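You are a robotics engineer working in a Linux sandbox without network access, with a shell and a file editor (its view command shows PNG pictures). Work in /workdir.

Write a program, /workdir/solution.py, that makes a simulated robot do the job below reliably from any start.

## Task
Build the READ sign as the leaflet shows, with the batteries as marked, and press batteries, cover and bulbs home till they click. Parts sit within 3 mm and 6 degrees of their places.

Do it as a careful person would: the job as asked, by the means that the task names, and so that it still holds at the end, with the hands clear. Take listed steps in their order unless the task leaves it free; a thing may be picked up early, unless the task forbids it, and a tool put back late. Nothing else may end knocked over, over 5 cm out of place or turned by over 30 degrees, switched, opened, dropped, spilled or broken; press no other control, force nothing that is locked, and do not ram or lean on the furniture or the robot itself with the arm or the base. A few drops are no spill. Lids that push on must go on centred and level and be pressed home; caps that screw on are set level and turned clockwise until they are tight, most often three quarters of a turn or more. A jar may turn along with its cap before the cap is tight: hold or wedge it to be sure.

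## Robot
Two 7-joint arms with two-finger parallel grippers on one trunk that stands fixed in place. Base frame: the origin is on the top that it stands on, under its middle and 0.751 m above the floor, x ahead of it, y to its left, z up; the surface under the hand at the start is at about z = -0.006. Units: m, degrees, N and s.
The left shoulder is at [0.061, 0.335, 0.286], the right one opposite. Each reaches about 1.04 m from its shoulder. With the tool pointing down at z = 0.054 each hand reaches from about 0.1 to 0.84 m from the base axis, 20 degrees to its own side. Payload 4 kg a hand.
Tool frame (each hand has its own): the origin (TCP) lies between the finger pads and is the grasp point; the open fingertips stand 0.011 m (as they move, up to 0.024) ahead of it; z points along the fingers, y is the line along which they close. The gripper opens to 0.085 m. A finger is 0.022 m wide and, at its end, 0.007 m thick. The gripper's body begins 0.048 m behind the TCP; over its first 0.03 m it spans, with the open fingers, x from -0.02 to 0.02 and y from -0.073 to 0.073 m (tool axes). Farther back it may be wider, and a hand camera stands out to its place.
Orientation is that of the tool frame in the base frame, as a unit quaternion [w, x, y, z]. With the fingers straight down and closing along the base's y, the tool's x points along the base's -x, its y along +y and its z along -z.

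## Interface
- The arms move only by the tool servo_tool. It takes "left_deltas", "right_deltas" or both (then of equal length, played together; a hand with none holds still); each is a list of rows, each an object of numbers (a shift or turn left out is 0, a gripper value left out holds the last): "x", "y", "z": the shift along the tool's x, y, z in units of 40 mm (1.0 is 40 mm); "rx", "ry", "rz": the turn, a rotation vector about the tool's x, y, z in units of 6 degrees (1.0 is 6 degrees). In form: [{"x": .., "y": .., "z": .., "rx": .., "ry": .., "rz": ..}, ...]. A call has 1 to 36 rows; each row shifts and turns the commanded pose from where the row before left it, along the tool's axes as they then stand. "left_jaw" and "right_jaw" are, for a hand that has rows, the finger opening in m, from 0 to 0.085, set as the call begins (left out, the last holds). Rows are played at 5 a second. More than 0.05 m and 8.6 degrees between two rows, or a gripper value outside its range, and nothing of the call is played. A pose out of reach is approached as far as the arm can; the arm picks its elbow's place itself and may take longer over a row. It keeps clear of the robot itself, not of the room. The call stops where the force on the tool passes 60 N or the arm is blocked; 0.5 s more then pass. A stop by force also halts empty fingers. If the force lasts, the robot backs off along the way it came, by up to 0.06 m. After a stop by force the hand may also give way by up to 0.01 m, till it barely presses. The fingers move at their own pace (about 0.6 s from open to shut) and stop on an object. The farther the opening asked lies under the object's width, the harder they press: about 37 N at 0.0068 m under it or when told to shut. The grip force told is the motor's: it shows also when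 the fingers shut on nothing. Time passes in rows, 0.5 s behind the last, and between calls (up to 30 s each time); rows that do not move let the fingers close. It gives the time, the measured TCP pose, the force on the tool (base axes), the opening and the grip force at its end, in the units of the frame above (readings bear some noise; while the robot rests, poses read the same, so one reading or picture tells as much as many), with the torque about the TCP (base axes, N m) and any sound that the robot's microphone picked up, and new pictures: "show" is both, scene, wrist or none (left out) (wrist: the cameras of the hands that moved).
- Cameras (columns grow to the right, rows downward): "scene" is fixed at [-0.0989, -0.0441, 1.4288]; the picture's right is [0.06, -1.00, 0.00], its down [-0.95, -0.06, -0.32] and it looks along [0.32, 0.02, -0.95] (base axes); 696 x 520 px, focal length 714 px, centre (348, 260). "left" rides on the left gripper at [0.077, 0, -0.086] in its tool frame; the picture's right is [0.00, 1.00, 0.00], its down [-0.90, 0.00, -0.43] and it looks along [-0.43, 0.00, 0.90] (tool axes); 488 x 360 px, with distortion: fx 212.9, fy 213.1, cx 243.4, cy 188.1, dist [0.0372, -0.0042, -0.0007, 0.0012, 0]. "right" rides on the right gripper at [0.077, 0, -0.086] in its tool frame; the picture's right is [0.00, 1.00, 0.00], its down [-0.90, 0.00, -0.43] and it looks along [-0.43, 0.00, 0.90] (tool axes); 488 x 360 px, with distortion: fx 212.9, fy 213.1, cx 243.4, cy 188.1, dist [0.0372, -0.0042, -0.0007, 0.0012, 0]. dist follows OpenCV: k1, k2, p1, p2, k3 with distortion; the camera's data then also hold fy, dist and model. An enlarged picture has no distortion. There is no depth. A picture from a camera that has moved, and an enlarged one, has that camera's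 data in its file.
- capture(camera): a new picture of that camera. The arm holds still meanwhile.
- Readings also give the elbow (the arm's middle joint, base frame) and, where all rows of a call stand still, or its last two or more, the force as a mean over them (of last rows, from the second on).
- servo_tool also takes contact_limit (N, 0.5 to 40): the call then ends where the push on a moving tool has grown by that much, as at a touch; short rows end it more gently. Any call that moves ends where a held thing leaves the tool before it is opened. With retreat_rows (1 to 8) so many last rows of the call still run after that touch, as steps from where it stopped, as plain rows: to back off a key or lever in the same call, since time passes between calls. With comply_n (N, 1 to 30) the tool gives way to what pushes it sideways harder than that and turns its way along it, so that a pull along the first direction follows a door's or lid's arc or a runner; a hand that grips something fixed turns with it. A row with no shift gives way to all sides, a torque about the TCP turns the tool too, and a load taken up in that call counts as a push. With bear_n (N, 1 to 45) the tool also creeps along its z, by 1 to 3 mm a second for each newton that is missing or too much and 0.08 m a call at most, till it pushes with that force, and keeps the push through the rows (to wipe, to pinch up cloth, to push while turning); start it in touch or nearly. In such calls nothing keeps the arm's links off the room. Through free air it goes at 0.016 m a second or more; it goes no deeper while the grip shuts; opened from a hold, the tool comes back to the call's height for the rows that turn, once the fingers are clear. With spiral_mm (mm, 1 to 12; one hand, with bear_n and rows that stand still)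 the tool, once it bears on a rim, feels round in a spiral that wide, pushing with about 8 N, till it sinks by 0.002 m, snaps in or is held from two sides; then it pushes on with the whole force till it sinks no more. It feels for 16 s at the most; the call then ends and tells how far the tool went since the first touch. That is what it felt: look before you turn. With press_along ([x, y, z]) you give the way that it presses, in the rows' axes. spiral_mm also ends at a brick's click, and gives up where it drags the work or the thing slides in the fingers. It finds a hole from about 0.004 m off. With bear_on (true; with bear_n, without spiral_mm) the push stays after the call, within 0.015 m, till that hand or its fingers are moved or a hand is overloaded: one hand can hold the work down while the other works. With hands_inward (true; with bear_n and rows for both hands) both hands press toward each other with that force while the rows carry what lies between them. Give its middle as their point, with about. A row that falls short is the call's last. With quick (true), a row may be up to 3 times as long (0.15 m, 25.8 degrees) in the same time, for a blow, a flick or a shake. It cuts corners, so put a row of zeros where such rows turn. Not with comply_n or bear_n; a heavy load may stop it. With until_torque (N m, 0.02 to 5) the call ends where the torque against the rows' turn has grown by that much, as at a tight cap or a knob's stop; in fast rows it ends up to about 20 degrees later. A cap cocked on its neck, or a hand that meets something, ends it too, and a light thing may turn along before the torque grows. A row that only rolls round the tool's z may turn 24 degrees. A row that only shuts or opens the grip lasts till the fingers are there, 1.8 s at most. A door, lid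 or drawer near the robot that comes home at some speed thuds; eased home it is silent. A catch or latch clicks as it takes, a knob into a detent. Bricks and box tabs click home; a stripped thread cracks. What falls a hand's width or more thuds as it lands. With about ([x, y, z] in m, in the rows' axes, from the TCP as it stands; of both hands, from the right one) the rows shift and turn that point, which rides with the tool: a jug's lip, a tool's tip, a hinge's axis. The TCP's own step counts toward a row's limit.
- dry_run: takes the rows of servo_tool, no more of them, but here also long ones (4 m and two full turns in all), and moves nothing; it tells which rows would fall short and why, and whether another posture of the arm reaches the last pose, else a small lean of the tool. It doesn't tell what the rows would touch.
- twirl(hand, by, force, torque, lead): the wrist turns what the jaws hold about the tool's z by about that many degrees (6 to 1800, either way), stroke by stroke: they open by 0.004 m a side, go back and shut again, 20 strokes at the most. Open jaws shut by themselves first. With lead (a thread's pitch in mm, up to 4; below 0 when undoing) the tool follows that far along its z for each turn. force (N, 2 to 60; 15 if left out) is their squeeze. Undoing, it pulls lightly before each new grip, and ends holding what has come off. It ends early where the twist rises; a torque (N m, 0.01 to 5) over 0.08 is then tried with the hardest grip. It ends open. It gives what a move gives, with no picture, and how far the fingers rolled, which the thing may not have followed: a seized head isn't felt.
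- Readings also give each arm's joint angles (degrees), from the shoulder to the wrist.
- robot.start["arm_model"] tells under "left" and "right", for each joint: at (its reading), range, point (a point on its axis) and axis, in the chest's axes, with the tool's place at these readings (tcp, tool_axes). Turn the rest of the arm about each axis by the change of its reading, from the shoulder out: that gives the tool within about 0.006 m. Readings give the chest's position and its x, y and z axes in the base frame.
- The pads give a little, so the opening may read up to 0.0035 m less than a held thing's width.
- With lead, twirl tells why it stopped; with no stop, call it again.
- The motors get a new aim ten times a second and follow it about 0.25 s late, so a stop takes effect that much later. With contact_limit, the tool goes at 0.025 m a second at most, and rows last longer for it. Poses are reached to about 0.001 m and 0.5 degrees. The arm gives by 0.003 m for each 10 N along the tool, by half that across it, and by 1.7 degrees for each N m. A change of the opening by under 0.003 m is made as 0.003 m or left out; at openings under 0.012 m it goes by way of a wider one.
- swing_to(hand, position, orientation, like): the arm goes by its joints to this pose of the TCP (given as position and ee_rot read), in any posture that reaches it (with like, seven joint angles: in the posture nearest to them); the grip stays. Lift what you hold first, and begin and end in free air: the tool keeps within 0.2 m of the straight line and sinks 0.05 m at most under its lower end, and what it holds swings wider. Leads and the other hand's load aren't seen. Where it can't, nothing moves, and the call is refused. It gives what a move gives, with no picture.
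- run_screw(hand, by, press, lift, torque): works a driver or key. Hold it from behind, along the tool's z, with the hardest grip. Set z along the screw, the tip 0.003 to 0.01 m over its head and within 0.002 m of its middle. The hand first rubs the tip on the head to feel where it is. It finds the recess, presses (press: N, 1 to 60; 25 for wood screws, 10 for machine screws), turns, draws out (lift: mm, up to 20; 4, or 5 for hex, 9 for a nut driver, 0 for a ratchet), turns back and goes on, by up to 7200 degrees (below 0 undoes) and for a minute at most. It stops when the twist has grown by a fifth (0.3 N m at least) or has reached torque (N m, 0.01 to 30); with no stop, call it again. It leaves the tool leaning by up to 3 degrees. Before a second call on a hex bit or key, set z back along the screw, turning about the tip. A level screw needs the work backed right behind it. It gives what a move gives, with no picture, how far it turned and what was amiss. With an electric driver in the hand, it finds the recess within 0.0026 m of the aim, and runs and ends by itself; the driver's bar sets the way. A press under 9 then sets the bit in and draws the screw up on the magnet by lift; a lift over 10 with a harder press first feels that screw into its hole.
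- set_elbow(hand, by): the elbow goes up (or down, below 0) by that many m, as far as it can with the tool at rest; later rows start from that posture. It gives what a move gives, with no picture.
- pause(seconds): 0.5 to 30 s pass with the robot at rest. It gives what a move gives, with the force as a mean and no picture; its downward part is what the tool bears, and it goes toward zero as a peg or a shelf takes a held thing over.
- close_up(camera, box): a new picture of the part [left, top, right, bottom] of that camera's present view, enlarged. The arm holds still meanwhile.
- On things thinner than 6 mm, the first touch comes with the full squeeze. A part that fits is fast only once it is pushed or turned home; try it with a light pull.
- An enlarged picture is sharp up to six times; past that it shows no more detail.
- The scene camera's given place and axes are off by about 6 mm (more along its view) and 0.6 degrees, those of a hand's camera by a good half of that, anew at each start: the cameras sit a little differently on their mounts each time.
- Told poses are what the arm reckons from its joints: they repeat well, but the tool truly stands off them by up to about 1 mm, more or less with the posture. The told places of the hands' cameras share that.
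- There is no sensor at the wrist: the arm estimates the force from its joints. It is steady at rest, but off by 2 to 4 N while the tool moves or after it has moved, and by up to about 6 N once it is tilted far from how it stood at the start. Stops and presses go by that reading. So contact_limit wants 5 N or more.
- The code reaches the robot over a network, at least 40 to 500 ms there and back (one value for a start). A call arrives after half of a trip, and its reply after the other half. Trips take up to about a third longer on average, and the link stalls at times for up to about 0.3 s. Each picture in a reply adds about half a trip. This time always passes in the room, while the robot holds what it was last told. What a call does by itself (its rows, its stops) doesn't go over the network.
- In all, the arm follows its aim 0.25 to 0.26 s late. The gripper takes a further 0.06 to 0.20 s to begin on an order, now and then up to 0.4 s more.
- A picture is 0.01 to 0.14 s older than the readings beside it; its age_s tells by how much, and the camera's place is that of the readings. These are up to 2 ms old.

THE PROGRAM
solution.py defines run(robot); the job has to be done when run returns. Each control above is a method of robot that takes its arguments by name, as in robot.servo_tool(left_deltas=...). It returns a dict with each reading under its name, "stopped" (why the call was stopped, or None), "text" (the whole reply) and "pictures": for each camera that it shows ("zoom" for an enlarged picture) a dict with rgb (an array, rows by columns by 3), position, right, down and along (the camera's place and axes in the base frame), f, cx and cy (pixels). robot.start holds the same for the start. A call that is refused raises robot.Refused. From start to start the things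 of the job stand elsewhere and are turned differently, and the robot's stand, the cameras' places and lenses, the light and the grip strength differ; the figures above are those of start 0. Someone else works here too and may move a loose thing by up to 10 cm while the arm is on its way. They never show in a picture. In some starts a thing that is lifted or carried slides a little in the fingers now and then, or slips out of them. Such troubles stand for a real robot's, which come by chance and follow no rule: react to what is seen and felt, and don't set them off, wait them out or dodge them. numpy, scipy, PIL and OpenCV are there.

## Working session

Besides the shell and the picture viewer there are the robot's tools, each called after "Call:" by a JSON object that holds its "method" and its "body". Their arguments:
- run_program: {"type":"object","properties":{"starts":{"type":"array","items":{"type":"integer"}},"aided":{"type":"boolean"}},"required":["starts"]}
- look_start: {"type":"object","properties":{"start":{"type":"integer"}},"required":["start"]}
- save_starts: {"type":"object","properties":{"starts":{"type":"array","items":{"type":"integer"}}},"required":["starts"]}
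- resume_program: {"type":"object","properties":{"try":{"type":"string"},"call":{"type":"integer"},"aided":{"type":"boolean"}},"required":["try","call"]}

Start 0 reads:
time_s: 0.0
left_position: [0.4471, 0.1073, 0.2623]
left_ee_rot: [0.0, 0.001, 1.0, 0.0]
left_ft_force: [0.0, 0.0, 0.0]
left_moment: [0.0, 0.0, 0.0]
left_width: 0.0852
left_finger_force: 0.1
left_joint angles: [8.6, 24.2, -31.2, 88.0, 13.0, 71.4, 138.3]
left_elbow: [0.2293, 0.3111, 0.671]
right_position: [0.4498, -0.3044, 0.3057]
right_ee_rot: [0.0, 0.0, 1.0, 0.001]
right_ft_force: [0.0, 0.0, 0.0]
right_moment: [0.0, 0.0, 0.0]
right_width: 0.0852
right_finger_force: 0.1
right_joint angles: [-47.0, 36.8, -87.4, 91.6, 36.7, 87.2, 138.1]
right_elbow: [0.2199, -0.5181, 0.6269]
chest position: [-0.0, -0.0001, 0.286]
chest axes: [[1.0, -0.0005, 0.0], [0.0005, 1.0, 0.0], [0.0, 0.0, 1.0]]
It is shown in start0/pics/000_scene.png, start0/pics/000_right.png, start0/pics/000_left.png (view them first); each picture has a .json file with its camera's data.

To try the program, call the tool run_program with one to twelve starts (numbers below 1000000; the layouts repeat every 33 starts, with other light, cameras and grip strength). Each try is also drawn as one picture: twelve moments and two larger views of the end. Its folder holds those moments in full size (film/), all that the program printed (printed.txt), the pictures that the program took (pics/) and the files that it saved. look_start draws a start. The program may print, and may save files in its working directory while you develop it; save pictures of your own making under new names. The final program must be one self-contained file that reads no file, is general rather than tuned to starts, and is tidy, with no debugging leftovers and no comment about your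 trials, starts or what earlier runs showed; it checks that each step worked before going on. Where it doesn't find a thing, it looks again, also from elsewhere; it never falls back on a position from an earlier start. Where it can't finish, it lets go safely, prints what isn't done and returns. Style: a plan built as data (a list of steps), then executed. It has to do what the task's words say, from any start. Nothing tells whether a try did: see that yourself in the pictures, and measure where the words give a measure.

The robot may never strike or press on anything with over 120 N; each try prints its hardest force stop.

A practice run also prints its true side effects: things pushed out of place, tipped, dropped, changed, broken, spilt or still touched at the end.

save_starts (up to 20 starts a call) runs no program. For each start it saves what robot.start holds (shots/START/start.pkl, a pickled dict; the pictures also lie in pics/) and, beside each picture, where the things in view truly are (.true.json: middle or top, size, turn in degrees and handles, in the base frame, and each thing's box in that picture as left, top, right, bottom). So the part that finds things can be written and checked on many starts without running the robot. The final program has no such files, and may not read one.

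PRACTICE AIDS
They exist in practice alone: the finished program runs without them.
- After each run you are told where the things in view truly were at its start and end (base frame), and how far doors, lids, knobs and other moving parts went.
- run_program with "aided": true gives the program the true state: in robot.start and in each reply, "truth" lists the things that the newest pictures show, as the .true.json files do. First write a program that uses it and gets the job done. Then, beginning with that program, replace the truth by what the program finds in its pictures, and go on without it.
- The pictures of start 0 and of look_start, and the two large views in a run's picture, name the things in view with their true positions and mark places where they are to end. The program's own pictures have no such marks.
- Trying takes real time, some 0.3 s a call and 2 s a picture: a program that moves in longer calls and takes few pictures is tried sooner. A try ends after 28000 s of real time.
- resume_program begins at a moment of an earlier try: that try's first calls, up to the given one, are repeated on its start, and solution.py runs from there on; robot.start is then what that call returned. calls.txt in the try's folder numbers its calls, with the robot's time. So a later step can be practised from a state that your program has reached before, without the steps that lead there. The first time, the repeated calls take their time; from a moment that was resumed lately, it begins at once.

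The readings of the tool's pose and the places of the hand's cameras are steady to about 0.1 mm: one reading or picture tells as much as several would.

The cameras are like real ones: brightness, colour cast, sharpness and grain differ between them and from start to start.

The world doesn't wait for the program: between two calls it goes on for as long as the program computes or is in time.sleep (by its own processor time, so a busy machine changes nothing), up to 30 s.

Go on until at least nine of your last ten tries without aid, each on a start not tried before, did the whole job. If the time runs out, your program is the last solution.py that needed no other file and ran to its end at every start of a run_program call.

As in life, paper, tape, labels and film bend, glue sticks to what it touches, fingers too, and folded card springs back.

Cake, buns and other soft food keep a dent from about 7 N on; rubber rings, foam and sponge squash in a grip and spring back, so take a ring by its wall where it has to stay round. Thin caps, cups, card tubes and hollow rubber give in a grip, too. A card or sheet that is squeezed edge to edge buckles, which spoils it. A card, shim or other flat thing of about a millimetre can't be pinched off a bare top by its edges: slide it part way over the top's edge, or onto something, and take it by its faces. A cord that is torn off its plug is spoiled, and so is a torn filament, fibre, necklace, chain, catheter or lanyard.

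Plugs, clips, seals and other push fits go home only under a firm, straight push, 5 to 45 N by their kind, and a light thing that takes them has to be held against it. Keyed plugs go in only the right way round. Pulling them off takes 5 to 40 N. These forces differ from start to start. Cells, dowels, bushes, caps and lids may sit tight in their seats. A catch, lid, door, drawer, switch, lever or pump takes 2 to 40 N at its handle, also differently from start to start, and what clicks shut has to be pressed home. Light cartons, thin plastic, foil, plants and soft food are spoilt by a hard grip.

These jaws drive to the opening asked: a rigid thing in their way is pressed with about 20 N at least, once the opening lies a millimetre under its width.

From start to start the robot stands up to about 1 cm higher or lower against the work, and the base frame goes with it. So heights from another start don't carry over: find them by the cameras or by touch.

```bash
cd /workdir; ls -laR . | head -50; cat start0/pics/*.json
```

```text
.:
total 16
drwxr-xr-x  4 agent agent 4096 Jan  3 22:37 .
drwxr-xr-x 22 root  root  4096 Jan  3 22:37 ..
drwxr-xr-x  2 agent agent 4096 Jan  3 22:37 pics
drwxr-xr-x  3 agent agent 4096 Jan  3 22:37 start0

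./pics:
total 8
drwxr-xr-x 2 agent agent 4096 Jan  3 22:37 .
drwxr-xr-x 4 agent agent 4096 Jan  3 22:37 ..

./start0:
total 12
drwxr-xr-x 3 agent agent 4096 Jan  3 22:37 .
drwxr-xr-x 4 agent agent 4096 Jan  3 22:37 ..
drwxr-xr-x 2 agent agent 4096 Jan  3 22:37 pics

./start0/pics:
total 1068
drwxr-xr-x 2 agent agent   4096 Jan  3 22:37 .
drwxr-xr-x 3 agent agent   4096 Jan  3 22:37 ..
-rw-r--r-- 1 agent agent    274 Jan  1  1970 000_left.json
-rw-r--r-- 1 agent agent 215104 Jan  1  1970 000_left.png
-rw-r--r-- 1 agent agent    276 Jan  1  1970 000_right.json
-rw-r--r-- 1 agent agent 248118 Jan  1  1970 000_right.png
-rw-r--r-- 1 agent agent    199 Jan  1  1970 000_scene.json
-rw-r--r-- 1 agent agent 603791 Jan  1  1970 000_scene.png
{"position": [0.3703, 0.1073, 0.3492], "right": [0.0002, 1.0, 0.0002], "down": [0.9026, -0.0003, 0.4305], "along": [0.4305, 0.0001, -0.9026], "f": 212.9, "cx": 243.4, "cy": 188.1, "fy": 213.1, "dist": [0.0372, -0.0042, -0.0007, 0.0012, 0], "model": "radial", "age_s": 0.052}{"position": [0.3721, -0.3038, 0.3913], "right": [-0.0001, 1.0, 0.0014], "down": [0.9026, -0.0006, 0.4304], "along": [0.4304, 0.0013, -0.9026], "f": 212.9, "cx": 243.4, "cy": 188.1, "fy": 213.1, "dist": [0.0372, -0.0042, -0.0007, 0.0012, 0], "model": "radial", "age_s": 0.025}{"position": [-0.0989, -0.0441, 1.4288], "right": [0.0586, -0.9983, 0.0], "down": [-0.946, -0.0555, -0.3195], "along": [0.3189, 0.0187, -0.9476], "f": 714.3, "cx": 348.0, "cy": 260.0, "age_s": 0.042}
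```

View /workdir/start0/pics/000_scene.png

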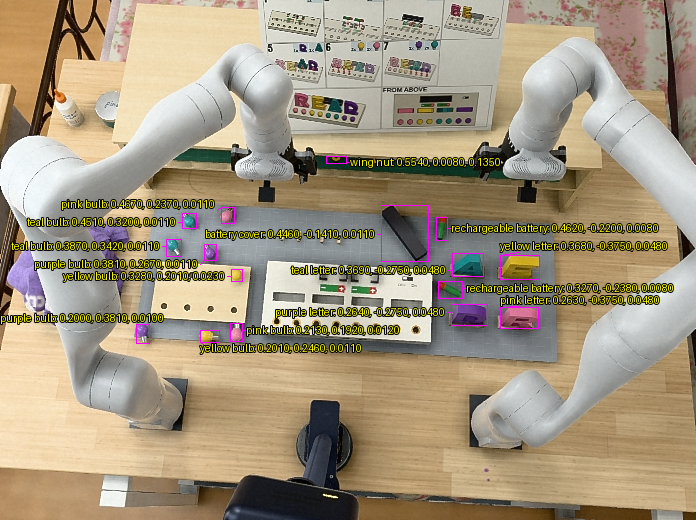

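View /workdir/start0/pics/000_right.png

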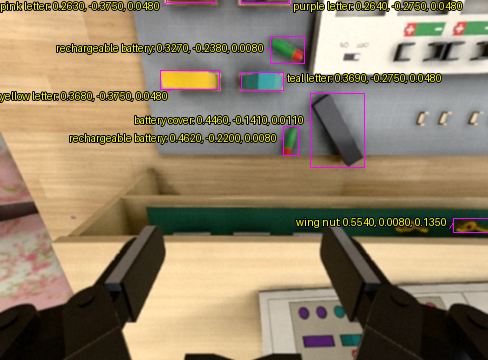

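View /workdir/start0/pics/000_left.png

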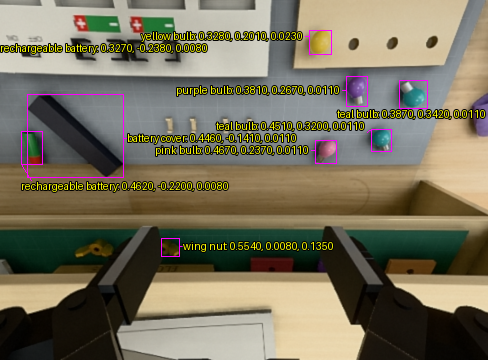

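Call:
{"method": "save_starts", "body": {"starts": [0,1,2,3,4,5,6,7,8,9,10,11,12,13,14,15,16,17,18,19]}}

```text
shots/0: start.pkl, pics/000_scene.true.json, pics/000_right.true.json, pics/000_left.true.json
shots/1: start.pkl, pics/000_scene.true.json, pics/000_right.true.json, pics/000_left.true.json
shots/2: start.pkl, pics/000_scene.true.json, pics/000_right.true.json, pics/000_left.true.json
shots/3: start.pkl, pics/000_scene.true.json, pics/000_right.true.json, pics/000_left.true.json
shots/4: start.pkl, pics/000_scene.true.json, pics/000_right.true.json, pics/000_left.true.json
shots/5: start.pkl, pics/000_scene.true.json, pics/000_right.true.json, pics/000_left.true.json
shots/6: start.pkl, pics/000_scene.true.json, pics/000_right.true.json, pics/000_left.true.json
shots/7: start.pkl, pics/000_scene.true.json, pics/000_right.true.json, pics/000_left.true.json
shots/8: start.pkl, pics/000_scene.true.json, pics/000_right.true.json, pics/000_left.true.json
shots/9: start.pkl, pics/000_scene.true.json, pics/000_right.true.json, pics/000_left.true.json
shots/10: start.pkl, pics/000_scene.true.json, pics/000_right.true.json, pics/000_left.true.json
shots/11: start.pkl, pics/000_scene.true.json, pics/000_right.true.json, pics/000_left.true.json
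shots/12: start.pkl, pics/000_scene.true.json, pics/000_right.true.json, pics/000_left.true.json
shots/13: start.pkl, pics/000_scene.true.json, pics/000_right.true.json, pics/000_left.true.json
shots/14: start.pkl, pics/000_scene.true.json, pics/000_right.true.json, pics/000_left.true.json
shots/15: start.pkl, pics/000_scene.true.json, pics/000_right.true.json, pics/000_left.true.json
shots/16: start.pkl, pics/000_scene.true.json, pics/000_right.true.json, pics/000_left.true.json
shots/17: start.pkl, pics/000_scene.true.json, pics/000_right.true.json, pics/000_left.true.json
shots/18: start.pkl, pics/000_scene.true.json, pics/000_right.true.json, pics/000_left.true.json
shots/19: start.pkl, pics/000_scene.true.json, pics/000_right.true.json, pics/000_left.true.json
```

```bash
cd /workdir; ls -R shots | head -30; cat shots/0/pics/*scene*.true.json; nproc; free -g; python3 -c "import cv2,scipy,numpy;print(cv2.__version__,scipy.__version__,numpy.__version__)"; pip list 2>/dev/null
```

```text
shots:
0
1
10
11
12
13
14
15
16
17
18
19
2
3
4
5
6
7
8
9

shots/0:
pics
start.pkl

shots/0/pics:
000_left.json
000_left.png
000_left.true.json
{"time_s": 0.0, "things": [{"name": "teal letter", "centre": [0.369, -0.275, 0.048], "size": [0.064, 0.018, 0.094], "yaw": -90.0, "tilt": 0, "foot_top_z": [0.001, 0.095], "box": [452, 253, 483, 276]}, {"name": "yellow letter", "centre": [0.368, -0.375, 0.048], "size": [0.064, 0.018, 0.094], "yaw": -90.0, "tilt": 0, "foot_top_z": [0.001, 0.095], "box": [500, 255, 539, 279]}, {"name": "purple letter", "centre": [0.264, -0.275, 0.048], "size": [0.064, 0.018, 0.094], "yaw": -90.0, "tilt": 0, "foot_top_z": [0.001, 0.095], "box": [451, 304, 487, 325]}, {"name": "pink letter", "centre": [0.263, -0.375, 0.048], "size": [0.064, 0.018, 0.094], "yaw": -90.0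, "tilt": 0, "foot_top_z": [0.001, 0.095], "box": [500, 307, 538, 328]}, {"name": "rechargeable battery", "centre": [0.462, -0.22, 0.008], "size": [0.05, 0.014, 0.014], "yaw": -10.0, "tilt": 11, "foot_top_z": [0.0, 0.016], "box": [436, 217, 447, 240]}, {"name": "rechargeable battery", "centre": [0.327, -0.238, 0.008], "size": [0.05, 0.014, 0.014], "yaw": 66.0, "tilt": 11, "foot_top_z": [0.0, 0.016], "box": [438, 281, 462, 298]}, {"name": "battery cover", "centre": [0.446, -0.141, 0.011], "size": [0.129, 0.029, 0.02], "yaw": 37.0, "tilt": 0, "foot_top_z": [0.001, 0.021], "box": [381, 205, 428, 261]}, {"name": "pink bulb", "centre": [0.467, 0.237, 0.011], "size": [0.024, 0.024, 0.038], "yaw": -66.0, "tilt": 75, "foot_top_z": [-0.008, 0.03], "box": [221, 207, 234, 223]}, {"name": "pink bulb", "centre": [0.213, 0.192, 0.012], "size": [0.024, 0.024, 0.038], "yaw": -3.0, "tilt": 78, "foot_top_z": [-0.004, 0.028], "box": [230, 323, 242, 341]}, {"name": "yellow bulb", "centre": [0.201, 0.246, 0.011], "size": [0.024, 0.024, 0.038], "yaw": -139.0, "tilt": 75, "foot_top_z": [-0.008, 0.03], "box": [200, 330, 219, 342]}, {"name": "yellow bulb", "centre": [0.328, 0.201, 0.023], "size": [0.024, 0.024, 0.038], "yaw": -90.0, "tilt": 0, "foot_top_z": [0.004, 0.042], "box": [231, 269, 242, 281]}, {"name": "teal bulb", "centre": [0.451, 0.32, 0.011], "size": [0.024, 0.024, 0.038], "yaw": -8.0, "tilt": 75, "foot_top_z": [-0.008, 0.03], "box": [182, 213, 196, 228]}, {"name": "teal bulb", "centre": [0.387, 0.342, 0.011], "size": [0.024, 0.024, 0.038], "yaw": 174.0, "tilt": 75, "foot_top_z": [-0.008, 0.03], "box": [166, 239, 181, 256]}, {"name": "purple bulb", "centre": [0.381, 0.267, 0.011], "size": [0.024, 0.024, 0.038], "yaw": -17.0, "tilt": 75, "foot_top_z": [-0.008, 0.03], "box": [204, 244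, 216, 260]}, {"name": "purple bulb", "centre": [0.2, 0.381, 0.01], "size": [0.024, 0.024, 0.038], "yaw": -112.0, "tilt": 71, "foot_top_z": [-0.011, 0.032], "box": [136, 324, 149, 343]}, {"name": "wing nut", "centre": [0.554, 0.008, 0.135], "size": [0.042, 0.017, 0.02], "yaw": -90.0, "tilt": 0, "foot_top_z": [0.125, 0.145], "box": [326, 156, 346, 163]}]}2
               total        used        free      shared  buff/cache   available
Mem:               3           0           3           0           0           3
Swap:              0           0           0
4.12.0 1.16.1 2.3.5
```

Call:
{"method": "save_starts", "body": {"starts": [20,21,22,23,24,25,26,27,28,29,30,31,32]}}

```text
shots/20: start.pkl, pics/000_scene.true.json, pics/000_right.true.json, pics/000_left.true.json
shots/21: start.pkl, pics/000_scene.true.json, pics/000_right.true.json, pics/000_left.true.json
shots/22: start.pkl, pics/000_scene.true.json, pics/000_right.true.json, pics/000_left.true.json
shots/23: start.pkl, pics/000_scene.true.json, pics/000_right.true.json, pics/000_left.true.json
shots/24: start.pkl, pics/000_scene.true.json, pics/000_right.true.json, pics/000_left.true.json
shots/25: start.pkl, pics/000_scene.true.json, pics/000_right.true.json, pics/000_left.true.json
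shots/26: start.pkl, pics/000_scene.true.json, pics/000_right.true.json, pics/000_left.true.json
shots/27: start.pkl, pics/000_scene.true.json, pics/000_right.true.json, pics/000_left.true.json
shots/28: start.pkl, pics/000_scene.true.json, pics/000_right.true.json, pics/000_left.true.json
shots/29: start.pkl, pics/000_scene.true.json, pics/000_right.true.json, pics/000_left.true.json
shots/30: start.pkl, pics/000_scene.true.json, pics/000_right.true.json, pics/000_left.true.json
shots/31: start.pkl, pics/000_scene.true.json, pics/000_right.true.json, pics/000_left.true.json
shots/32: start.pkl, pics/000_scene.true.json, pics/000_right.true.json, pics/000_left.true.json
```

```bash
cd /workdir; cat > /tmp/m.py <<'E'
import cv2,numpy as np,pickle
s=pickle.load(open('shots/0/start.pkl','rb'))
for k,v in s.items():
    if k=='pictures':
        for c,p in v.items(): print(c,{a:(b.shape if hasattr(b,'shape') and a=='rgb' else b) for a,b in p.items()})
    else: print(k,repr(v))
for j in range(2):
    ims=[cv2.imread(f'shots/{i}/pics/000_scene.png') for i in range(6*j,6*j+6)]
    cv2.imwrite(f'/tmp/m{j}.png',np.vstack([np.hstack(ims[:3]),np.hstack(ims[3:])]))
E
python3 /tmp/m.py
```

```text
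stopped None
text 'time_s: 0.0\nleft_position: [0.4471, 0.1073, 0.2623]\nleft_ee_rot: [0.0, 0.001, 1.0, 0.0]\nleft_ft_force: [0.0, 0.0, 0.0]\nleft_moment: [0.0, 0.0, 0.0]\nleft_width: 0.0852\nleft_finger_force: 0.1\nleft_joint angles: [8.6, 24.2, -31.2, 88.0, 13.0, 71.4, 138.3]\nleft_elbow: [0.2293, 0.3111, 0.671]\nright_position: [0.4498, -0.3044, 0.3057]\nright_ee_rot: [0.0, 0.0, 1.0, 0.001]\nright_ft_force: [0.0, 0.0, 0.0]\nright_moment: [0.0, 0.0, 0.0]\nright_width: 0.0852\nright_finger_force: 0.1\nright_joint angles: [-47.0, 36.8, -87.4, 91.6, 36.7, 87.2, 138.1]\nright_elbow: [0.2199, -0.5181, 0.6269]\nchest position: [-0.0, -0.0001, 0.286]\nchest axes: [[1.0, -0.0005, 0.0], [0.0005, 1.0, 0.0], [0.0, 0.0, 1.0]]'
time_s 0.0
left_position [0.4471, 0.1073, 0.2623]
left_ee_rot [0.0, 0.001, 1.0, 0.0]
left_ft_force [0.0, 0.0, 0.0]
left_moment [0.0, 0.0, 0.0]
left_width 0.0852
left_finger_force 0.1
left_joint angles [8.6, 24.2, -31.2, 88.0, 13.0, 71.4, 138.3]
left_elbow [0.2293, 0.3111, 0.671]
right_position [0.4498, -0.3044, 0.3057]
right_ee_rot [0.0, 0.0, 1.0, 0.001]
right_ft_force [0.0, 0.0, 0.0]
right_moment [0.0, 0.0, 0.0]
right_width 0.0852
right_finger_force 0.1
right_joint angles [-47.0, 36.8, -87.4, 91.6, 36.7, 87.2, 138.1]
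right_elbow [0.2199, -0.5181, 0.6269]
chest position [-0.0, -0.0001, 0.286]
chest axes [[1.0, -0.0005, 0.0], [0.0005, 1.0, 0.0], [0.0, 0.0, 1.0]]
scene {'position': array([-0.0989, -0.0441,  1.4288]), 'right': array([ 0.0586, -0.9983,  0.    ]), 'down': array([-0.946 , -0.0555, -0.3195]), 'along': array([ 0.3189,  0.0187, -0.9476]), 'f': 714.3, 'cx': 348.0, 'cy': 260.0, 'age_s': 0.042, 'rgb': (520, 696, 3)}
right {'position': array([ 0.3721, -0.3038,  0.3913]), 'right': array([-1.0e-04,  1.0e+00,  1.4e-03]), 'down': array([ 9.026e-01, -6.000e-04,  4.304e-01]), 'along': array([ 0.4304,  0.0013, -0.9026]), 'f': 212.9, 'cx': 243.4, 'cy': 188.1, 'fy': 213.1, 'dist': array([ 0.0372, -0.0042, -0.0007,  0.0012,  0.    ]), 'model': 'radial', 'age_s': 0.025, 'rgb': (360, 488, 3)}
left {'position': array([0.3703, 0.1073, 0.3492]), 'right': array([2.e-04, 1.e+00, 2.e-04]), 'down': array([ 9.026e-01, -3.000e-04,  4.305e-01]), 'along': array([ 4.305e-01,  1.000e-04, -9.026e-01]), 'f': 212.9, 'cx': 243.4, 'cy': 188.1, 'fy': 213.1, 'dist': array([ 0.0372, -0.0042, -0.0007,  0.0012,  0.    ]), 'model': 'radial', 'age_s': 0.052, 'rgb': (360, 488, 3)}
arm_model {'left': {'at': [8.56, 24.22, -31.23, 88.03, 12.96, 71.38, 138.32], 'range': [[-175.0, 175.0], [-126.0, 126.0], [-175.0, 175.0], [2.0, 145.0], [-175.0, 175.0], [-117.0, 117.0], [-175.0, 175.0]], 'point': [[0.06, 0.33, -0.1283], [0.0608, 0.3353, 0.0], [0.1471, 0.3288, 0.1919], [0.2286, 0.311, 0.3851], [0.3723, 0.1746, 0.3199], [0.4471, 0.1077, 0.2861], [0.447, 0.1075, 0.1187]], 'axis': [[0.0, 0.0, -1.0], [0.1489, 0.9888, 0.0], [0.4056, -0.0611, 0.912], [0.5949, 0.7751, -0.2127], [0.7074, -0.6306, -0.3193], [0.6654, 0.7465, -0.0002], [-0.0001, -0.0001, -1.0]], 'slides': [False, False, False, False, False, False, False], 'tcp': [0.447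, 0.1075, -0.0234], 'tool_axes': [[-1.0, 0.0005, 0.0001], [0.0005, 1.0, -0.0001], [-0.0001, -0.0001, -1.0]]}, 'right': {'at': [-46.99, 36.76, -87.4, 91.55, 36.7, 87.18, 138.14], 'range': [[-175.0, 175.0], [-126.0, 126.0], [-175.0, 175.0], [2.0, 145.0], [-175.0, 175.0], [-117.0, 117.0], [-175.0, 175.0]], 'point': [[0.06, -0.33, -0.1283], [0.0561, -0.3337, 0.0], [0.1373, -0.4301, 0.1686], [0.2199, -0.5182, 0.3409], [0.3717, -0.3754, 0.3346], [0.4504, -0.3047, 0.3294], [0.4502, -0.3044, 0.1619]], 'axis': [[0.0, 0.0, 1.0], [0.7313, 0.6821, 0.0], [-0.4082, 0.4377, -0.8011], [-0.5127, 0.6162, 0.5979], [-0.744, -0.6664, 0.0488], [-0.6672, 0.7449, 0.0012], [0.0005, -0.0011, 1.0]], 'slides': [False, False, False, False, False, False, False], 'tcp': [0.4501, -0.3042, 0.0199], 'tool_axes': [[-1.0, 0.0002, 0.0005], [0.0002, 1.0, 0.0011], [-0.0005, 0.0011, -1.0]]}}
```

View /tmp/m0.png

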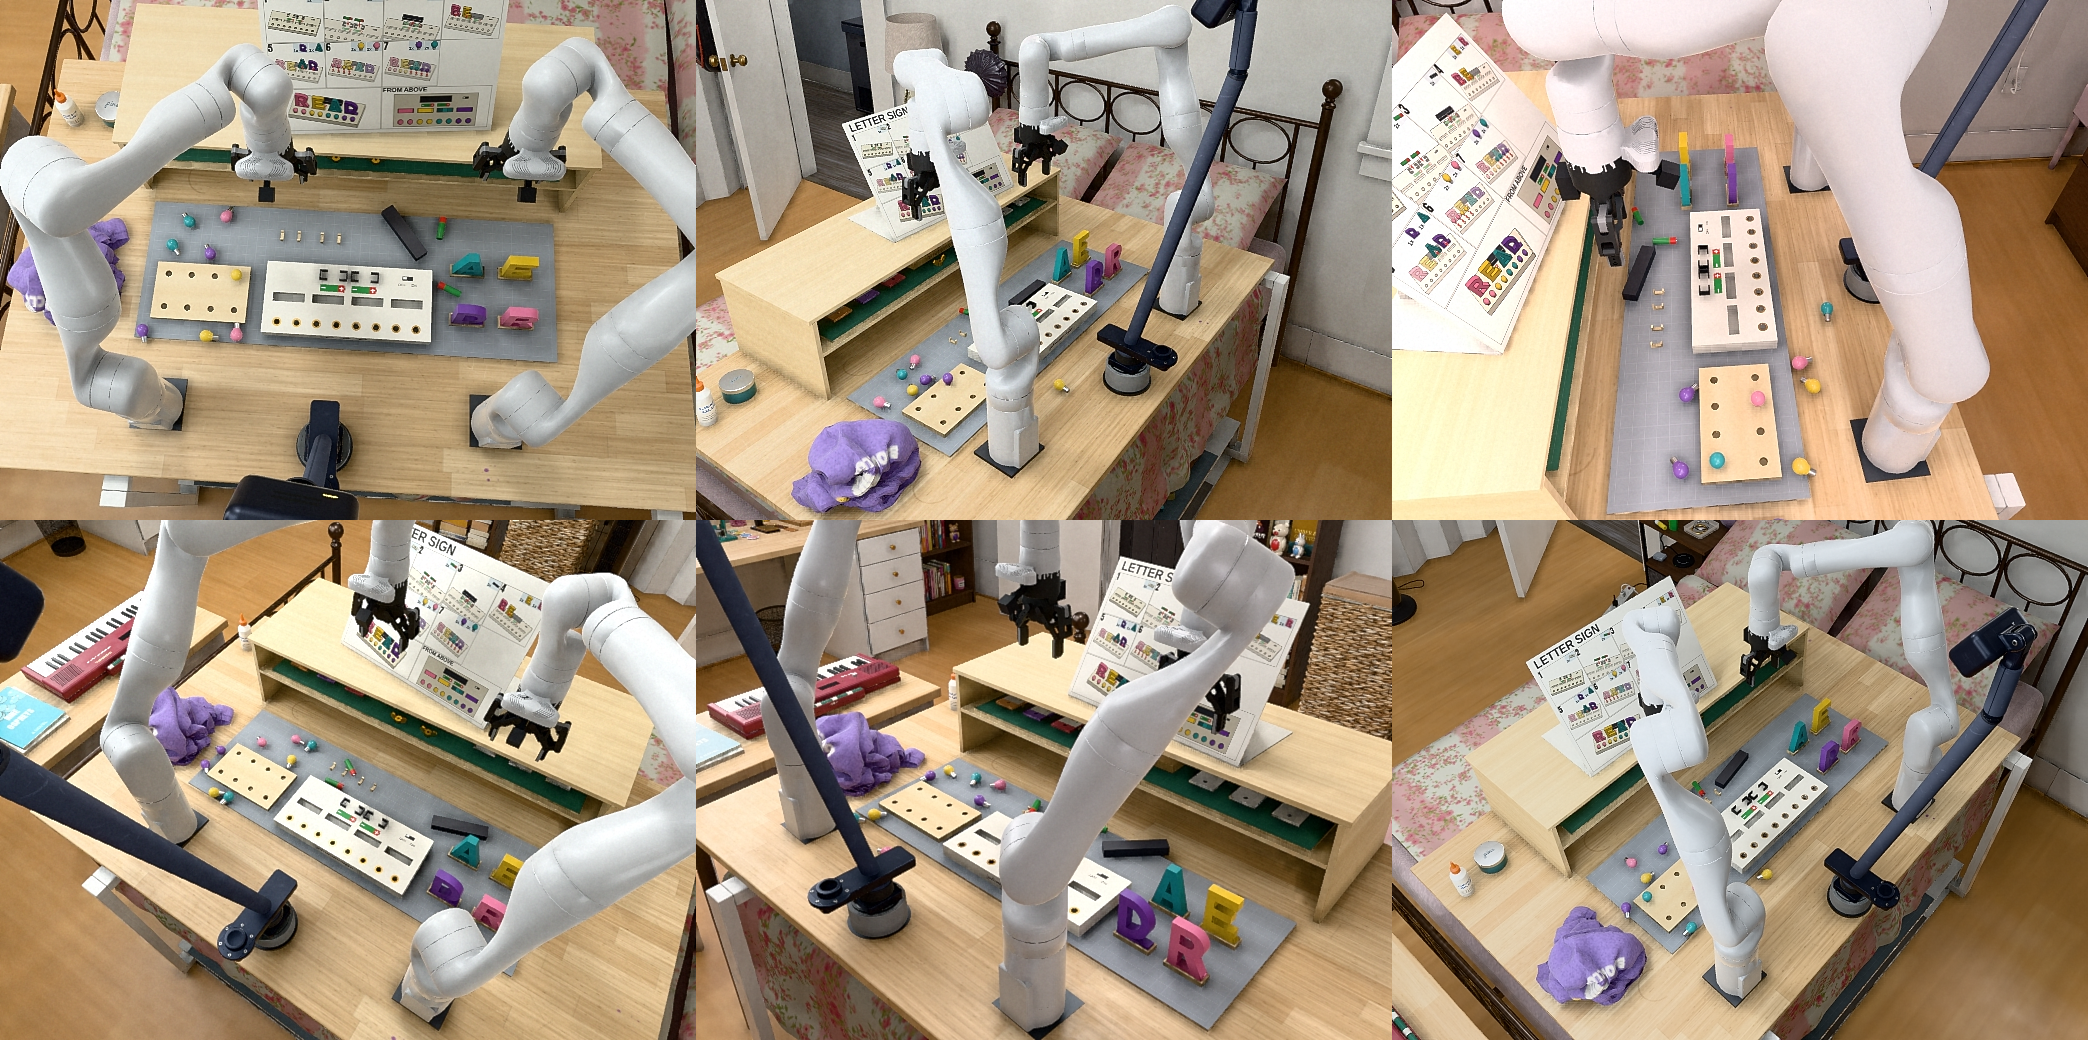

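```bash
cd /workdir; cat > /tmp/t.py <<'E'
import json,pickle,numpy as np
allt={}
for i in range(33):
    T={}
    for c in ('scene','left','right'):
        for t in json.load(open(f'shots/{i}/pics/000_{c}.true.json'))['things']:
            T[(t['name'],tuple(t['centre']) if 'centre' in t else str(t))]=t
    allt[i]=list(T.values())
pickle.dump(allt,open('/tmp/allt.pkl','wb'))
names={}
for i,T in allt.items():
    for t in T: names.setdefault(t['name'],[]).append((i,t))
for n,L in names.items():
    c=np.array([t['centre'] for i,t in L]); 
    print(n,len(L),c.min(0),c.max(0),set(tuple(t['size']) for i,t in L), 'yaw',min(t['yaw'] for i,t in L),max(t['yaw'] for i,t in L),'tilt',sorted(set(t['tilt'] for i,t in L)), set(k for i,t in L for k in t))
for i in range(33):
    s=pickle.load(open(f'shots/{i}/start.pkl','rb'))
    print(i,s['left_position'],s['right_position'],s['scene']['position'],s['scene']['f'],s['left']['f'],s['left']['rgb'].shape,s['right']['f'],s['left']['dist'][:2],s['chest position'])
E
python3 /tmp/t.py
```

```text
teal letter 33 [ 0.311 -0.405  0.045] [ 0.411 -0.201  0.054] {(0.064, 0.018, 0.094)} yaw -97.0 -85.0 tilt [0] {'centre', 'tilt', 'foot_top_z', 'yaw', 'box', 'size', 'name'}
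yellow letter 33 [ 0.299 -0.505  0.045] [ 0.42  -0.301  0.054] {(0.064, 0.018, 0.094)} yaw -97.0 -85.0 tilt [0] {'centre', 'tilt', 'foot_top_z', 'yaw', 'box', 'size', 'name'}
purple letter 33 [ 0.206 -0.401  0.045] [ 0.307 -0.202  0.054] {(0.064, 0.018, 0.094)} yaw -97.0 -85.0 tilt [0] {'centre', 'tilt', 'foot_top_z', 'yaw', 'box', 'size', 'name'}
pink letter 33 [ 0.195 -0.501  0.045] [ 0.315 -0.302  0.054] {(0.064, 0.018, 0.094)} yaw -97.0 -85.0 tilt [0] {'centre', 'tilt', 'foot_top_z', 'yaw', 'box', 'size', 'name'}
rechargeable battery 66 [ 0.327 -0.238  0.002] [0.516 0.212 0.014] {(0.05, 0.014, 0.014)} yaw -153.0 177.0 tilt [0, 1, 3, 4, 6, 11, 14, 18, 19, 20, 21, 23, 25, 26, 27, 39, 68, 79, 97] {'centre', 'tilt', 'foot_top_z', 'yaw', 'box', 'size', 'name'}
battery cover 33 [ 0.367 -0.275  0.005] [0.522 0.049 0.017] {(0.129, 0.029, 0.02)} yaw -176.0 158.0 tilt [0, 13, 14, 20] {'centre', 'tilt', 'foot_top_z', 'yaw', 'box', 'size', 'name'}
pink bulb 64 [0.108 0.02  0.   ] [0.494 0.456 0.029] {(0.024, 0.024, 0.038)} yaw -174.0 158.0 tilt [0, 66, 75, 76, 78, 86, 94, 96, 97] {'centre', 'tilt', 'foot_top_z', 'yaw', 'box', 'size', 'name'}
yellow bulb 66 [0.095 0.073 0.   ] [0.455 0.461 0.029] {(0.024, 0.024, 0.038)} yaw -179.0 160.0 tilt [0, 53, 66, 69, 74, 75, 76, 95, 97] {'centre', 'tilt', 'foot_top_z', 'yaw', 'box', 'size', 'name'}
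teal bulb 65 [0.09  0.069 0.002] [0.495 0.423 0.028] {(0.024, 0.024, 0.038)} yaw -178.0 179.0 tilt [0, 66, 71, 73, 75, 76] {'centre', 'tilt', 'foot_top_z', 'yaw', 'box', 'size', 'name'}
purple bulb 65 [0.091 0.114 0.   ] [0.495 0.438 0.024] {(0.024, 0.024, 0.038)} yaw -179.0 175.0 tilt [0, 66, 71, 75, 76, 81, 96] {'centre', 'tilt', 'foot_top_z', 'yaw', 'box', 'size', 'name'}
wing nut 19 [ 0.497 -0.206  0.132] [0.579 0.085 0.141] {(0.042, 0.017, 0.02)} yaw -97.0 -85.0 tilt [0] {'centre', 'tilt', 'foot_top_z', 'yaw', 'box', 'size', 'name'}
leaflet 11 [ 0.617 -0.135  0.344] [0.687 0.063 0.352] {(0.42, 0.193, 0.265)} yaw -100.0 -80.0 tilt [0] {'centre', 'tilt', 'foot_top_z', 'yaw', 'box', 'size', 'name'}
blotter pad 6 [ 0.607 -0.315  0.137] [ 0.661 -0.181  0.145] {(0.19, 0.052, 0.005)} yaw -4.0 1.0 tilt [0] {'centre', 'tilt', 'foot_top_z', 'yaw', 'size', 'name'}
poppy card 1 [0.65  0.063 0.138] [0.65  0.063 0.138] {(0.19, 0.052, 0.005)} yaw -1.0 -1.0 tilt [0] {'centre', 'tilt', 'foot_top_z', 'yaw', 'box', 'size', 'name'}Traceback (most recent call last):
  File "/tmp/t.py", line 18, in <module>
    print(i,s['left_position'],s['right_position'],s['scene']['position'],s['scene']['f'],s['left']['f'],s['left']['rgb'].shape,s['right']['f'],s['left']['dist'][:2],s['chest position'])
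                                                   ~^^^^^^^^^
KeyError: 'scene'
```

Call:
{"method": "look_start", "body": {"start": 2}}

```text
time_s: 0.0
left_position: [0.446, 0.1113, 0.2999]
left_ee_rot: [0.001, 0.001, 1.0, 0.0]
left_ft_force: [0.0, 0.0, 0.0]
left_moment: [0.0, 0.0, 0.0]
left_width: 0.0851
left_finger_force: 0.0
left_joint angles: [4.7, 23.2, -36.8, 83.5, 14.1, 77.8, 137.8]
left_elbow: [0.2221, 0.3231, 0.674]
right_position: [0.5548, -0.3679, 0.2637]
right_ee_rot: [0.0, 0.0, 1.0, 0.0]
right_ft_force: [0.0, 0.0, 0.0]
right_moment: [0.0, 0.0, 0.0]
right_width: 0.0851
right_finger_force: 0.1
right_joint angles: [31.0, 37.9, 65.1, 80.0, -34.2, 83.2, -146.9]
right_elbow: [0.2901, -0.2021, 0.6138]
chest position: [0.0001, -0.0001, 0.2859]
chest axes: [[1.0, 0.0001, 0.0], [-0.0001, 1.0, 0.0], [0.0, 0.0, 1.0]]
pictures: runs/003_start2/pics/000_scene.png, runs/003_start2/pics/000_right.png, runs/003_start2/pics/000_left.png
```

```bash
cd /workdir; cat > /tmp/t2.py <<'E'
import json,pickle,numpy as np
np.set_printoptions(precision=3,suppress=True,linewidth=200)
allt=pickle.load(open('/tmp/allt.pkl','rb'))
for i in range(33):
    s=pickle.load(open(f'shots/{i}/start.pkl','rb')); P=s['pictures']
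    print(i,s['left_position'],s['right_position'],P['scene']['position'],P['scene']['f'],P['left']['f'],P['left']['rgb'].shape[:2],P['right']['f'],P['left']['dist'][:2],np.round(s['left_joint angles']),np.round(s['right_joint angles']))
E
python3 /tmp/t2.py
```

```text
0 [0.4471, 0.1073, 0.2623] [0.4498, -0.3044, 0.3057] [-0.099 -0.044  1.429] 714.3 212.9 (360, 488) 212.9 [ 0.037 -0.004] [  9.  24. -31.  88.  13.  71. 138.] [-47.  37. -87.  92.  37.  87. 138.]
1 [0.4332, 0.1542, 0.3544] [0.4223, -0.1822, 0.3152] [-0.634  1.093  1.066] 714.3 212.9 (360, 488) 212.9 [ 0.037 -0.004] [  5.  16. -27.  81.   7.  85. 148.] [-18.  19. -54.  91.  15.  78. 142.]
2 [0.446, 0.1113, 0.2999] [0.5548, -0.3679, 0.2637] [0.337 0.654 0.83 ] 537.6 212.9 (360, 488) 212.9 [ 0.037 -0.004] [  5.  23. -37.  84.  14.  78. 138.] [  31.   38.   65.   80.  -34.   83. -147.]
3 [0.538, 0.0754, 0.3373] [0.4751, -0.2641, 0.279] [-0.18  -0.307  0.982] 474.5 212.9 (360, 488) 212.9 [ 0.037 -0.004] [ 17.  35. -24.  55.  13.  92. 144.] [-35.  34. -72.  90.  32.  80. 140.]
4 [0.456, 0.0591, 0.3629] [0.4531, -0.2998, 0.3393] [-0.471 -0.867  0.878] 714.3 212.9 (360, 488) 212.9 [ 0.037 -0.004] [ 33.  23.  -2.  67.   1.  90. 145.] [-45.  30. -80.  86.  30.  89. 146.]
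5 [0.4316, 0.1568, 0.349] [0.4936, -0.2269, 0.2538] [-0.397  0.799  1.49 ] 714.3 212.9 (360, 488) 212.9 [ 0.037 -0.004] [ -3.  17. -39.  82.  11.  84. 144.] [-17.  28. -47.  89.  22.  72. 147.]
6 [0.4261, 0.173, 0.3267] [0.427, -0.1702, 0.2626] [0.166 1.173 0.85 ] 714.3 212.9 (360, 488) 212.9 [ 0.037 -0.004] [ -6.  16. -39.  88.  10.  80. 146.] [-12.  22. -48.  96.  17.  70. 140.]
7 [0.4485, 0.1024, 0.2962] [0.4919, -0.233, 0.2778] [-0.302 -0.766  1.027] 712.3 212.9 (360, 488) 212.9 [ 0.037 -0.004] [  8.  24. -34.  83.  13.  78. 138.] [-27.  34. -67.  86.  32.  80. 138.]
8 [0.433, 0.1545, 0.3301] [0.4292, -0.1655, 0.32] [-0.413  0.848  0.936] 714.3 212.9 (360, 488) 212.9 [ 0.037 -0.004] [ -1.  18. -36.  85.  10.  81. 145.] [ -5.  17. -40.  88.  11.  79. 145.]
9 [0.3684, 0.0764, 0.3424] [0.4894, -0.2361, 0.288] [-0.22  -0.377  0.844] 650.3 212.9 (360, 488) 212.9 [ 0.037 -0.004] [ 26.  13. -17.  86.   4.  82. 137.] [-27.  32. -64.  86.  29.  81. 141.]
10 [0.5364, 0.0897, 0.3112] [0.4542, -0.4511, 0.2567] [0.226 0.07  1.105] 462.0 212.9 (360, 488) 212.9 [ 0.037 -0.004] [ 12.  34. -29.  62.  16.  87. 142.] [  20.   21.   51.   97.  -18.   70. -144.]
11 [0.4502, 0.0938, 0.3083] [0.3721, -0.2695, 0.3471] [-0.107 -0.578  0.879] 456.3 212.9 (360, 488) 212.9 [ 0.037 -0.004] [ 18.  22. -20.  80.   8.  79. 142.] [118. -30.  72. 100.  29.  90. 132.]
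12 [0.495, 0.2246, 0.3029] [0.4264, -0.1717, 0.2625] [ 0.074 -0.122  1.095] 394.0 212.9 (360, 488) 212.9 [ 0.037 -0.004] [-16.  26. -47.  82.  19.  80. 149.] [-12.  22. -48.  96.  17.  70. 140.]
13 [0.4305, 0.161, 0.3277] [0.4268, -0.1711, 0.349] [-0.219 -0.275  0.912] 468.4 212.9 (360, 488) 212.9 [ 0.037 -0.004] [ -4.  18. -39.  86.  11.  80. 145.] [-15.  19. -54.  84.  16.  85. 141.]
14 [0.4517, 0.0852, 0.3323] [0.4556, -0.2965, 0.3319] [ 0.122 -0.358  1.096] 411.0 212.9 (360, 488) 212.9 [ 0.037 -0.004] [ 19.  22. -20.  75.   7.  84. 142.] [-44.  31. -81.  87.  31.  88. 144.]
15 [0.4235, 0.1785, 0.3472] [0.4094, -0.2089, 0.3438] [-0.104  0.048  1.446] 648.6 212.9 (360, 488) 212.9 [ 0.037 -0.004] [-24.  24. -71.  85.  23.  87. 134.] [-29.  17. -63.  90.  15.  83. 145.]
16 [0.4468, 0.1116, 0.2585] [0.4749, -0.2644, 0.2792] [-0.427 -1.047  1.41 ] 714.3 212.9 (360, 488) 212.9 [ 0.037 -0.004] [  8.  24. -32.  89.  13.  70. 139.] [-37.  38. -79.  90.  38.  83. 135.]
17 [0.5361, 0.0882, 0.2739] [0.4602, -0.2883, 0.3328] [-0.955  1.427  1.307] 714.3 212.9 (360, 488) 212.9 [ 0.037 -0.004] [ 12.  35. -29.  68.  17.  81. 141.] [-42.  31. -79.  86.  30.  88. 144.]
18 [0.4073, 0.2139, 0.3265] [0.5034, -0.204, 0.2959] [-0.452 -1.099  1.154] 714.3 212.9 (360, 488) 212.9 [ 0.037 -0.004] [-32.  18. -67.  93.  17.  80. 143.] [-16.  30. -54.  80.  24.  81. 143.]
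19 [0.4119, 0.2048, 0.3467] [0.4943, -0.2259, 0.2891] [ 0.244 -0.872  0.583] 568.9 212.9 (360, 488) 212.9 [ 0.037 -0.004] [-12.  12. -39.  89.   7.  82. 153.] [-18.  27. -49.  84.  21.  78. 148.]
20 [0.4402, 0.1333, 0.3101] [0.5022, -0.2083, 0.2869] [-0.664 -1.105  1.024] 714.3 212.9 (360, 488) 212.9 [ 0.037 -0.004] [  4.  20. -33.  85.  11.  78. 142.] [-17.  30. -53.  82.  24.  80. 144.]
21 [0.4398, 0.136, 0.3171] [0.4213, -0.1843, 0.3461] [-0.161 -0.269  0.971] 461.4 212.9 (360, 488) 212.9 [ 0.037 -0.004] [  0.  21. -39.  84.  13.  80. 141.] [-18.  18. -54.  86.  14.  84. 144.]
22 [0.4452, 0.114, 0.322] [0.5174, -0.4335, 0.2539] [ 0.176 -0.098  1.161] 364.0 212.9 (360, 488) 212.9 [ 0.037 -0.004] [  5.  22. -36.  81.  13.  81. 139.] [  20.   30.   52.   87.  -24.   75. -145.]
23 [0.3651, 0.09, 0.3322] [0.4201, -0.1866, 0.3155] [-0.513 -1.02   1.263] 714.3 212.9 (360, 488) 212.9 [ 0.037 -0.004] [ 27.  12. -14.  89.   3.  80. 139.] [-19.  19. -55.  91.  16.  78. 142.]
24 [0.5398, 0.0622, 0.2851] [0.3616, -0.2825, 0.3412] [ 0.222 -0.838  0.761] 541.8 212.9 (360, 488) 212.9 [ 0.037 -0.004] [ 17.  37. -25.  62.  14.  84. 141.] [114. -31.  70. 102.  29.  90. 132.]
25 [0.4963, 0.2208, 0.2561] [0.4356, -0.1452, 0.3222] [0.144 0.121 1.167] 456.1 212.9 (360, 488) 212.9 [ 0.037 -0.004] [-14.  28. -42.  88.  19.  72. 149.] [ -1.  19. -38.  85.  12.  80. 142.]
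26 [0.4482, 0.1015, 0.2944] [0.4541, -0.2989, 0.2832] [ 0.162 -0.108  1.117] 539.9 212.9 (360, 488) 212.9 [ 0.037 -0.004] [ 10.  23. -31.  83.  12.  77. 139.] [-46.  41. -89.  94.  41.  86. 134.]
27 [0.3747, -0.0351, 0.2587] [0.5027, -0.4981, 0.3311] [ 0.017 -0.064  1.097] 605.2 212.9 (360, 488) 212.9 [ 0.037 -0.004] [ 42.  26. -12.  82.   5.  72. 126.] [   8.   26.   47.   75.  -19.   86. -142.]
28 [0.3748, -0.031, 0.3506] [0.4113, -0.3547, 0.2753] [0.191 0.658 0.668] 475.2 212.9 (360, 488) 212.9 [ 0.037 -0.004] [ 51.  23.   4.  69.  -2.  88. 133.] [-130.  -46.  -73.  102.  -44.   93. -120.]
29 [0.4185, 0.1899, 0.3504] [0.4305, -0.1615, 0.3439] [ 0.081 -0.058  1.127] 552.8 212.9 (360, 488) 212.9 [ 0.037 -0.004] [-28.  24. -73.  86.  23.  87. 135.] [ -5.  17. -40.  84.  11.  83. 145.]
30 [0.4206, 0.1861, 0.3197] [0.4943, -0.2266, 0.3081] [-0.609 -0.926  1.237] 714.3 212.9 (360, 488) 212.9 [ 0.037 -0.004] [ -8.  15. -39.  90.   9.  78. 148.] [-23.  31. -61.  81.  27.  83. 143.]
31 [0.4589, 0.0333, 0.2584] [0.4199, -0.3451, 0.2611] [ 0.058 -0.36   1.458] 625.1 212.9 (360, 488) 212.9 [ 0.037 -0.004] [ 34.  28.  -4.  79.   2.  73. 142.] [  58.   28.   88.  106.  -29.   75. -142.]
32 [0.4846, 0.2464, 0.2722] [0.4342, -0.1503, 0.3478] [-0.458 -0.781  0.924] 714.3 212.9 (360, 488) 212.9 [ 0.037 -0.004] [-30.  34. -68.  89.  32.  79. 139.] [ -3.  18. -40.  82.  12.  84. 143.]
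```

View /workdir/runs/003_start2/pics/000_scene.png

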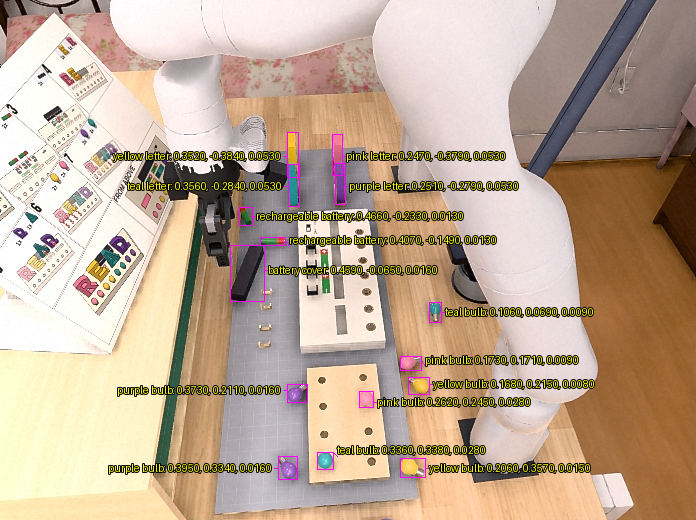

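```bash
cd /workdir; mkdir -p dev; cat > dev/lib0.py <<'E'
import numpy as np, cv2, pickle
from scipy.spatial.transform import Rotation as Rot
DOWN=np.diag([-1.,1,-1])
def rz(d): return Rot.from_euler('z',d,degrees=True).as_matrix()
def ry(d): return Rot.from_euler('y',d,degrees=True).as_matrix()
def rx(d): return Rot.from_euler('x',d,degrees=True).as_matrix()
def q2R(q): return Rot.from_quat([q[1],q[2],q[3],q[0]]).as_matrix()
class B:
    def __init__(s,robot): s.r=robot; s.last=robot.start; s.n=0
    def pose(s,h): return np.array(s.last[h+'_position']),q2R(s.last[h+'_ee_rot'])
    def rows(s,h,p,R,step=0.04,turn=7):
        p0,R0=s.pose(h); p=np.array(p,float)
        rv=Rot.from_matrix(R0.T@R).as_rotvec(degrees=True)
        n=int(max(1,np.ceil(np.linalg.norm(p-p0)/step),np.ceil(np.linalg.norm(rv)/turn)))
        out=[]
        for i in range(n):
            Ri=R0@Rot.from_rotvec(rv*i/n,degrees=True).as_matrix()
            d=Ri.T@(p-p0)/n/0.04; r=rv/n/6
            out.append(dict(zip(('x','y','z','rx','ry','rz'),map(float,[*d,*r]))))
        return out
    def move(s,h,p,R,jaw=None,step=0.04,**k):
        rows=s.rows(h,p,R,step)
        if jaw is not None: k[h+'_jaw']=jaw
        for i in range(0,len(rows),36):
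            s.last=s.r.servo_tool(**{h+'_deltas':rows[i:i+36]},**k)
        L=s.last
        print(h,'t',L['time_s'],np.round(p,4),L[h+'_position'],'ang %.1f'%np.degrees(Rot.from_matrix(R.T@s.pose(h)[1]).magnitude()),L['stopped'],L[h+'_joint angles'],L[h+'_ft_force'],L[h+'_width'])
        return L
    def keep(s,name,res,cam):
        pic=res['pictures'][cam]
        pickle.dump(dict(pic=pic,truth=res.get('truth'),last={k:v for k,v in s.last.items() if k!='pictures'}),open(name+'.pkl','wb'))
        return pic
E
cat dev/lib0.py > solution.py; cat >> solution.py <<'E'
def run(robot):
    b=B(robot)
    b.move('left',[0.35,0.35,0.33],DOWN)
    b.move('right',[0.35,-0.35,0.33],DOWN)
    r=robot.capture(camera='scene'); print(r['text'])
    r=robot.close_up(camera='scene',box=[250,0,510,140]); print(r['text'])
    robot.close_up(camera='scene',box=[250,220,450,350])
    r=b.move('left',[0.42,0.0,0.42],ry(-45)@DOWN);print(r['text'])
    robot.capture(camera='left')
    for box in ([100,30,390,250],[100,40,250,150],[240,40,390,150],[100,130,250,240],[240,130,390,240]):
        r=robot.close_up(camera='left',box=box)
    print(r['text']); print({k:(v if k!='rgb' else v.shape) for k,v in r['pictures']['zoom'].items()})
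    b.move('left',[0.33,0.0,0.17],ry(15)@DOWN)
    b.keep('a',robot.capture(camera='left'),'left')
    for i,box in enumerate(([80,0,400,240],[100,100,250,210],[180,130,300,220],[180,50,300,140])):
        b.keep('z%d'%i,robot.close_up(camera='left',box=box),'zoom')
E
```

```text
(no output)
```

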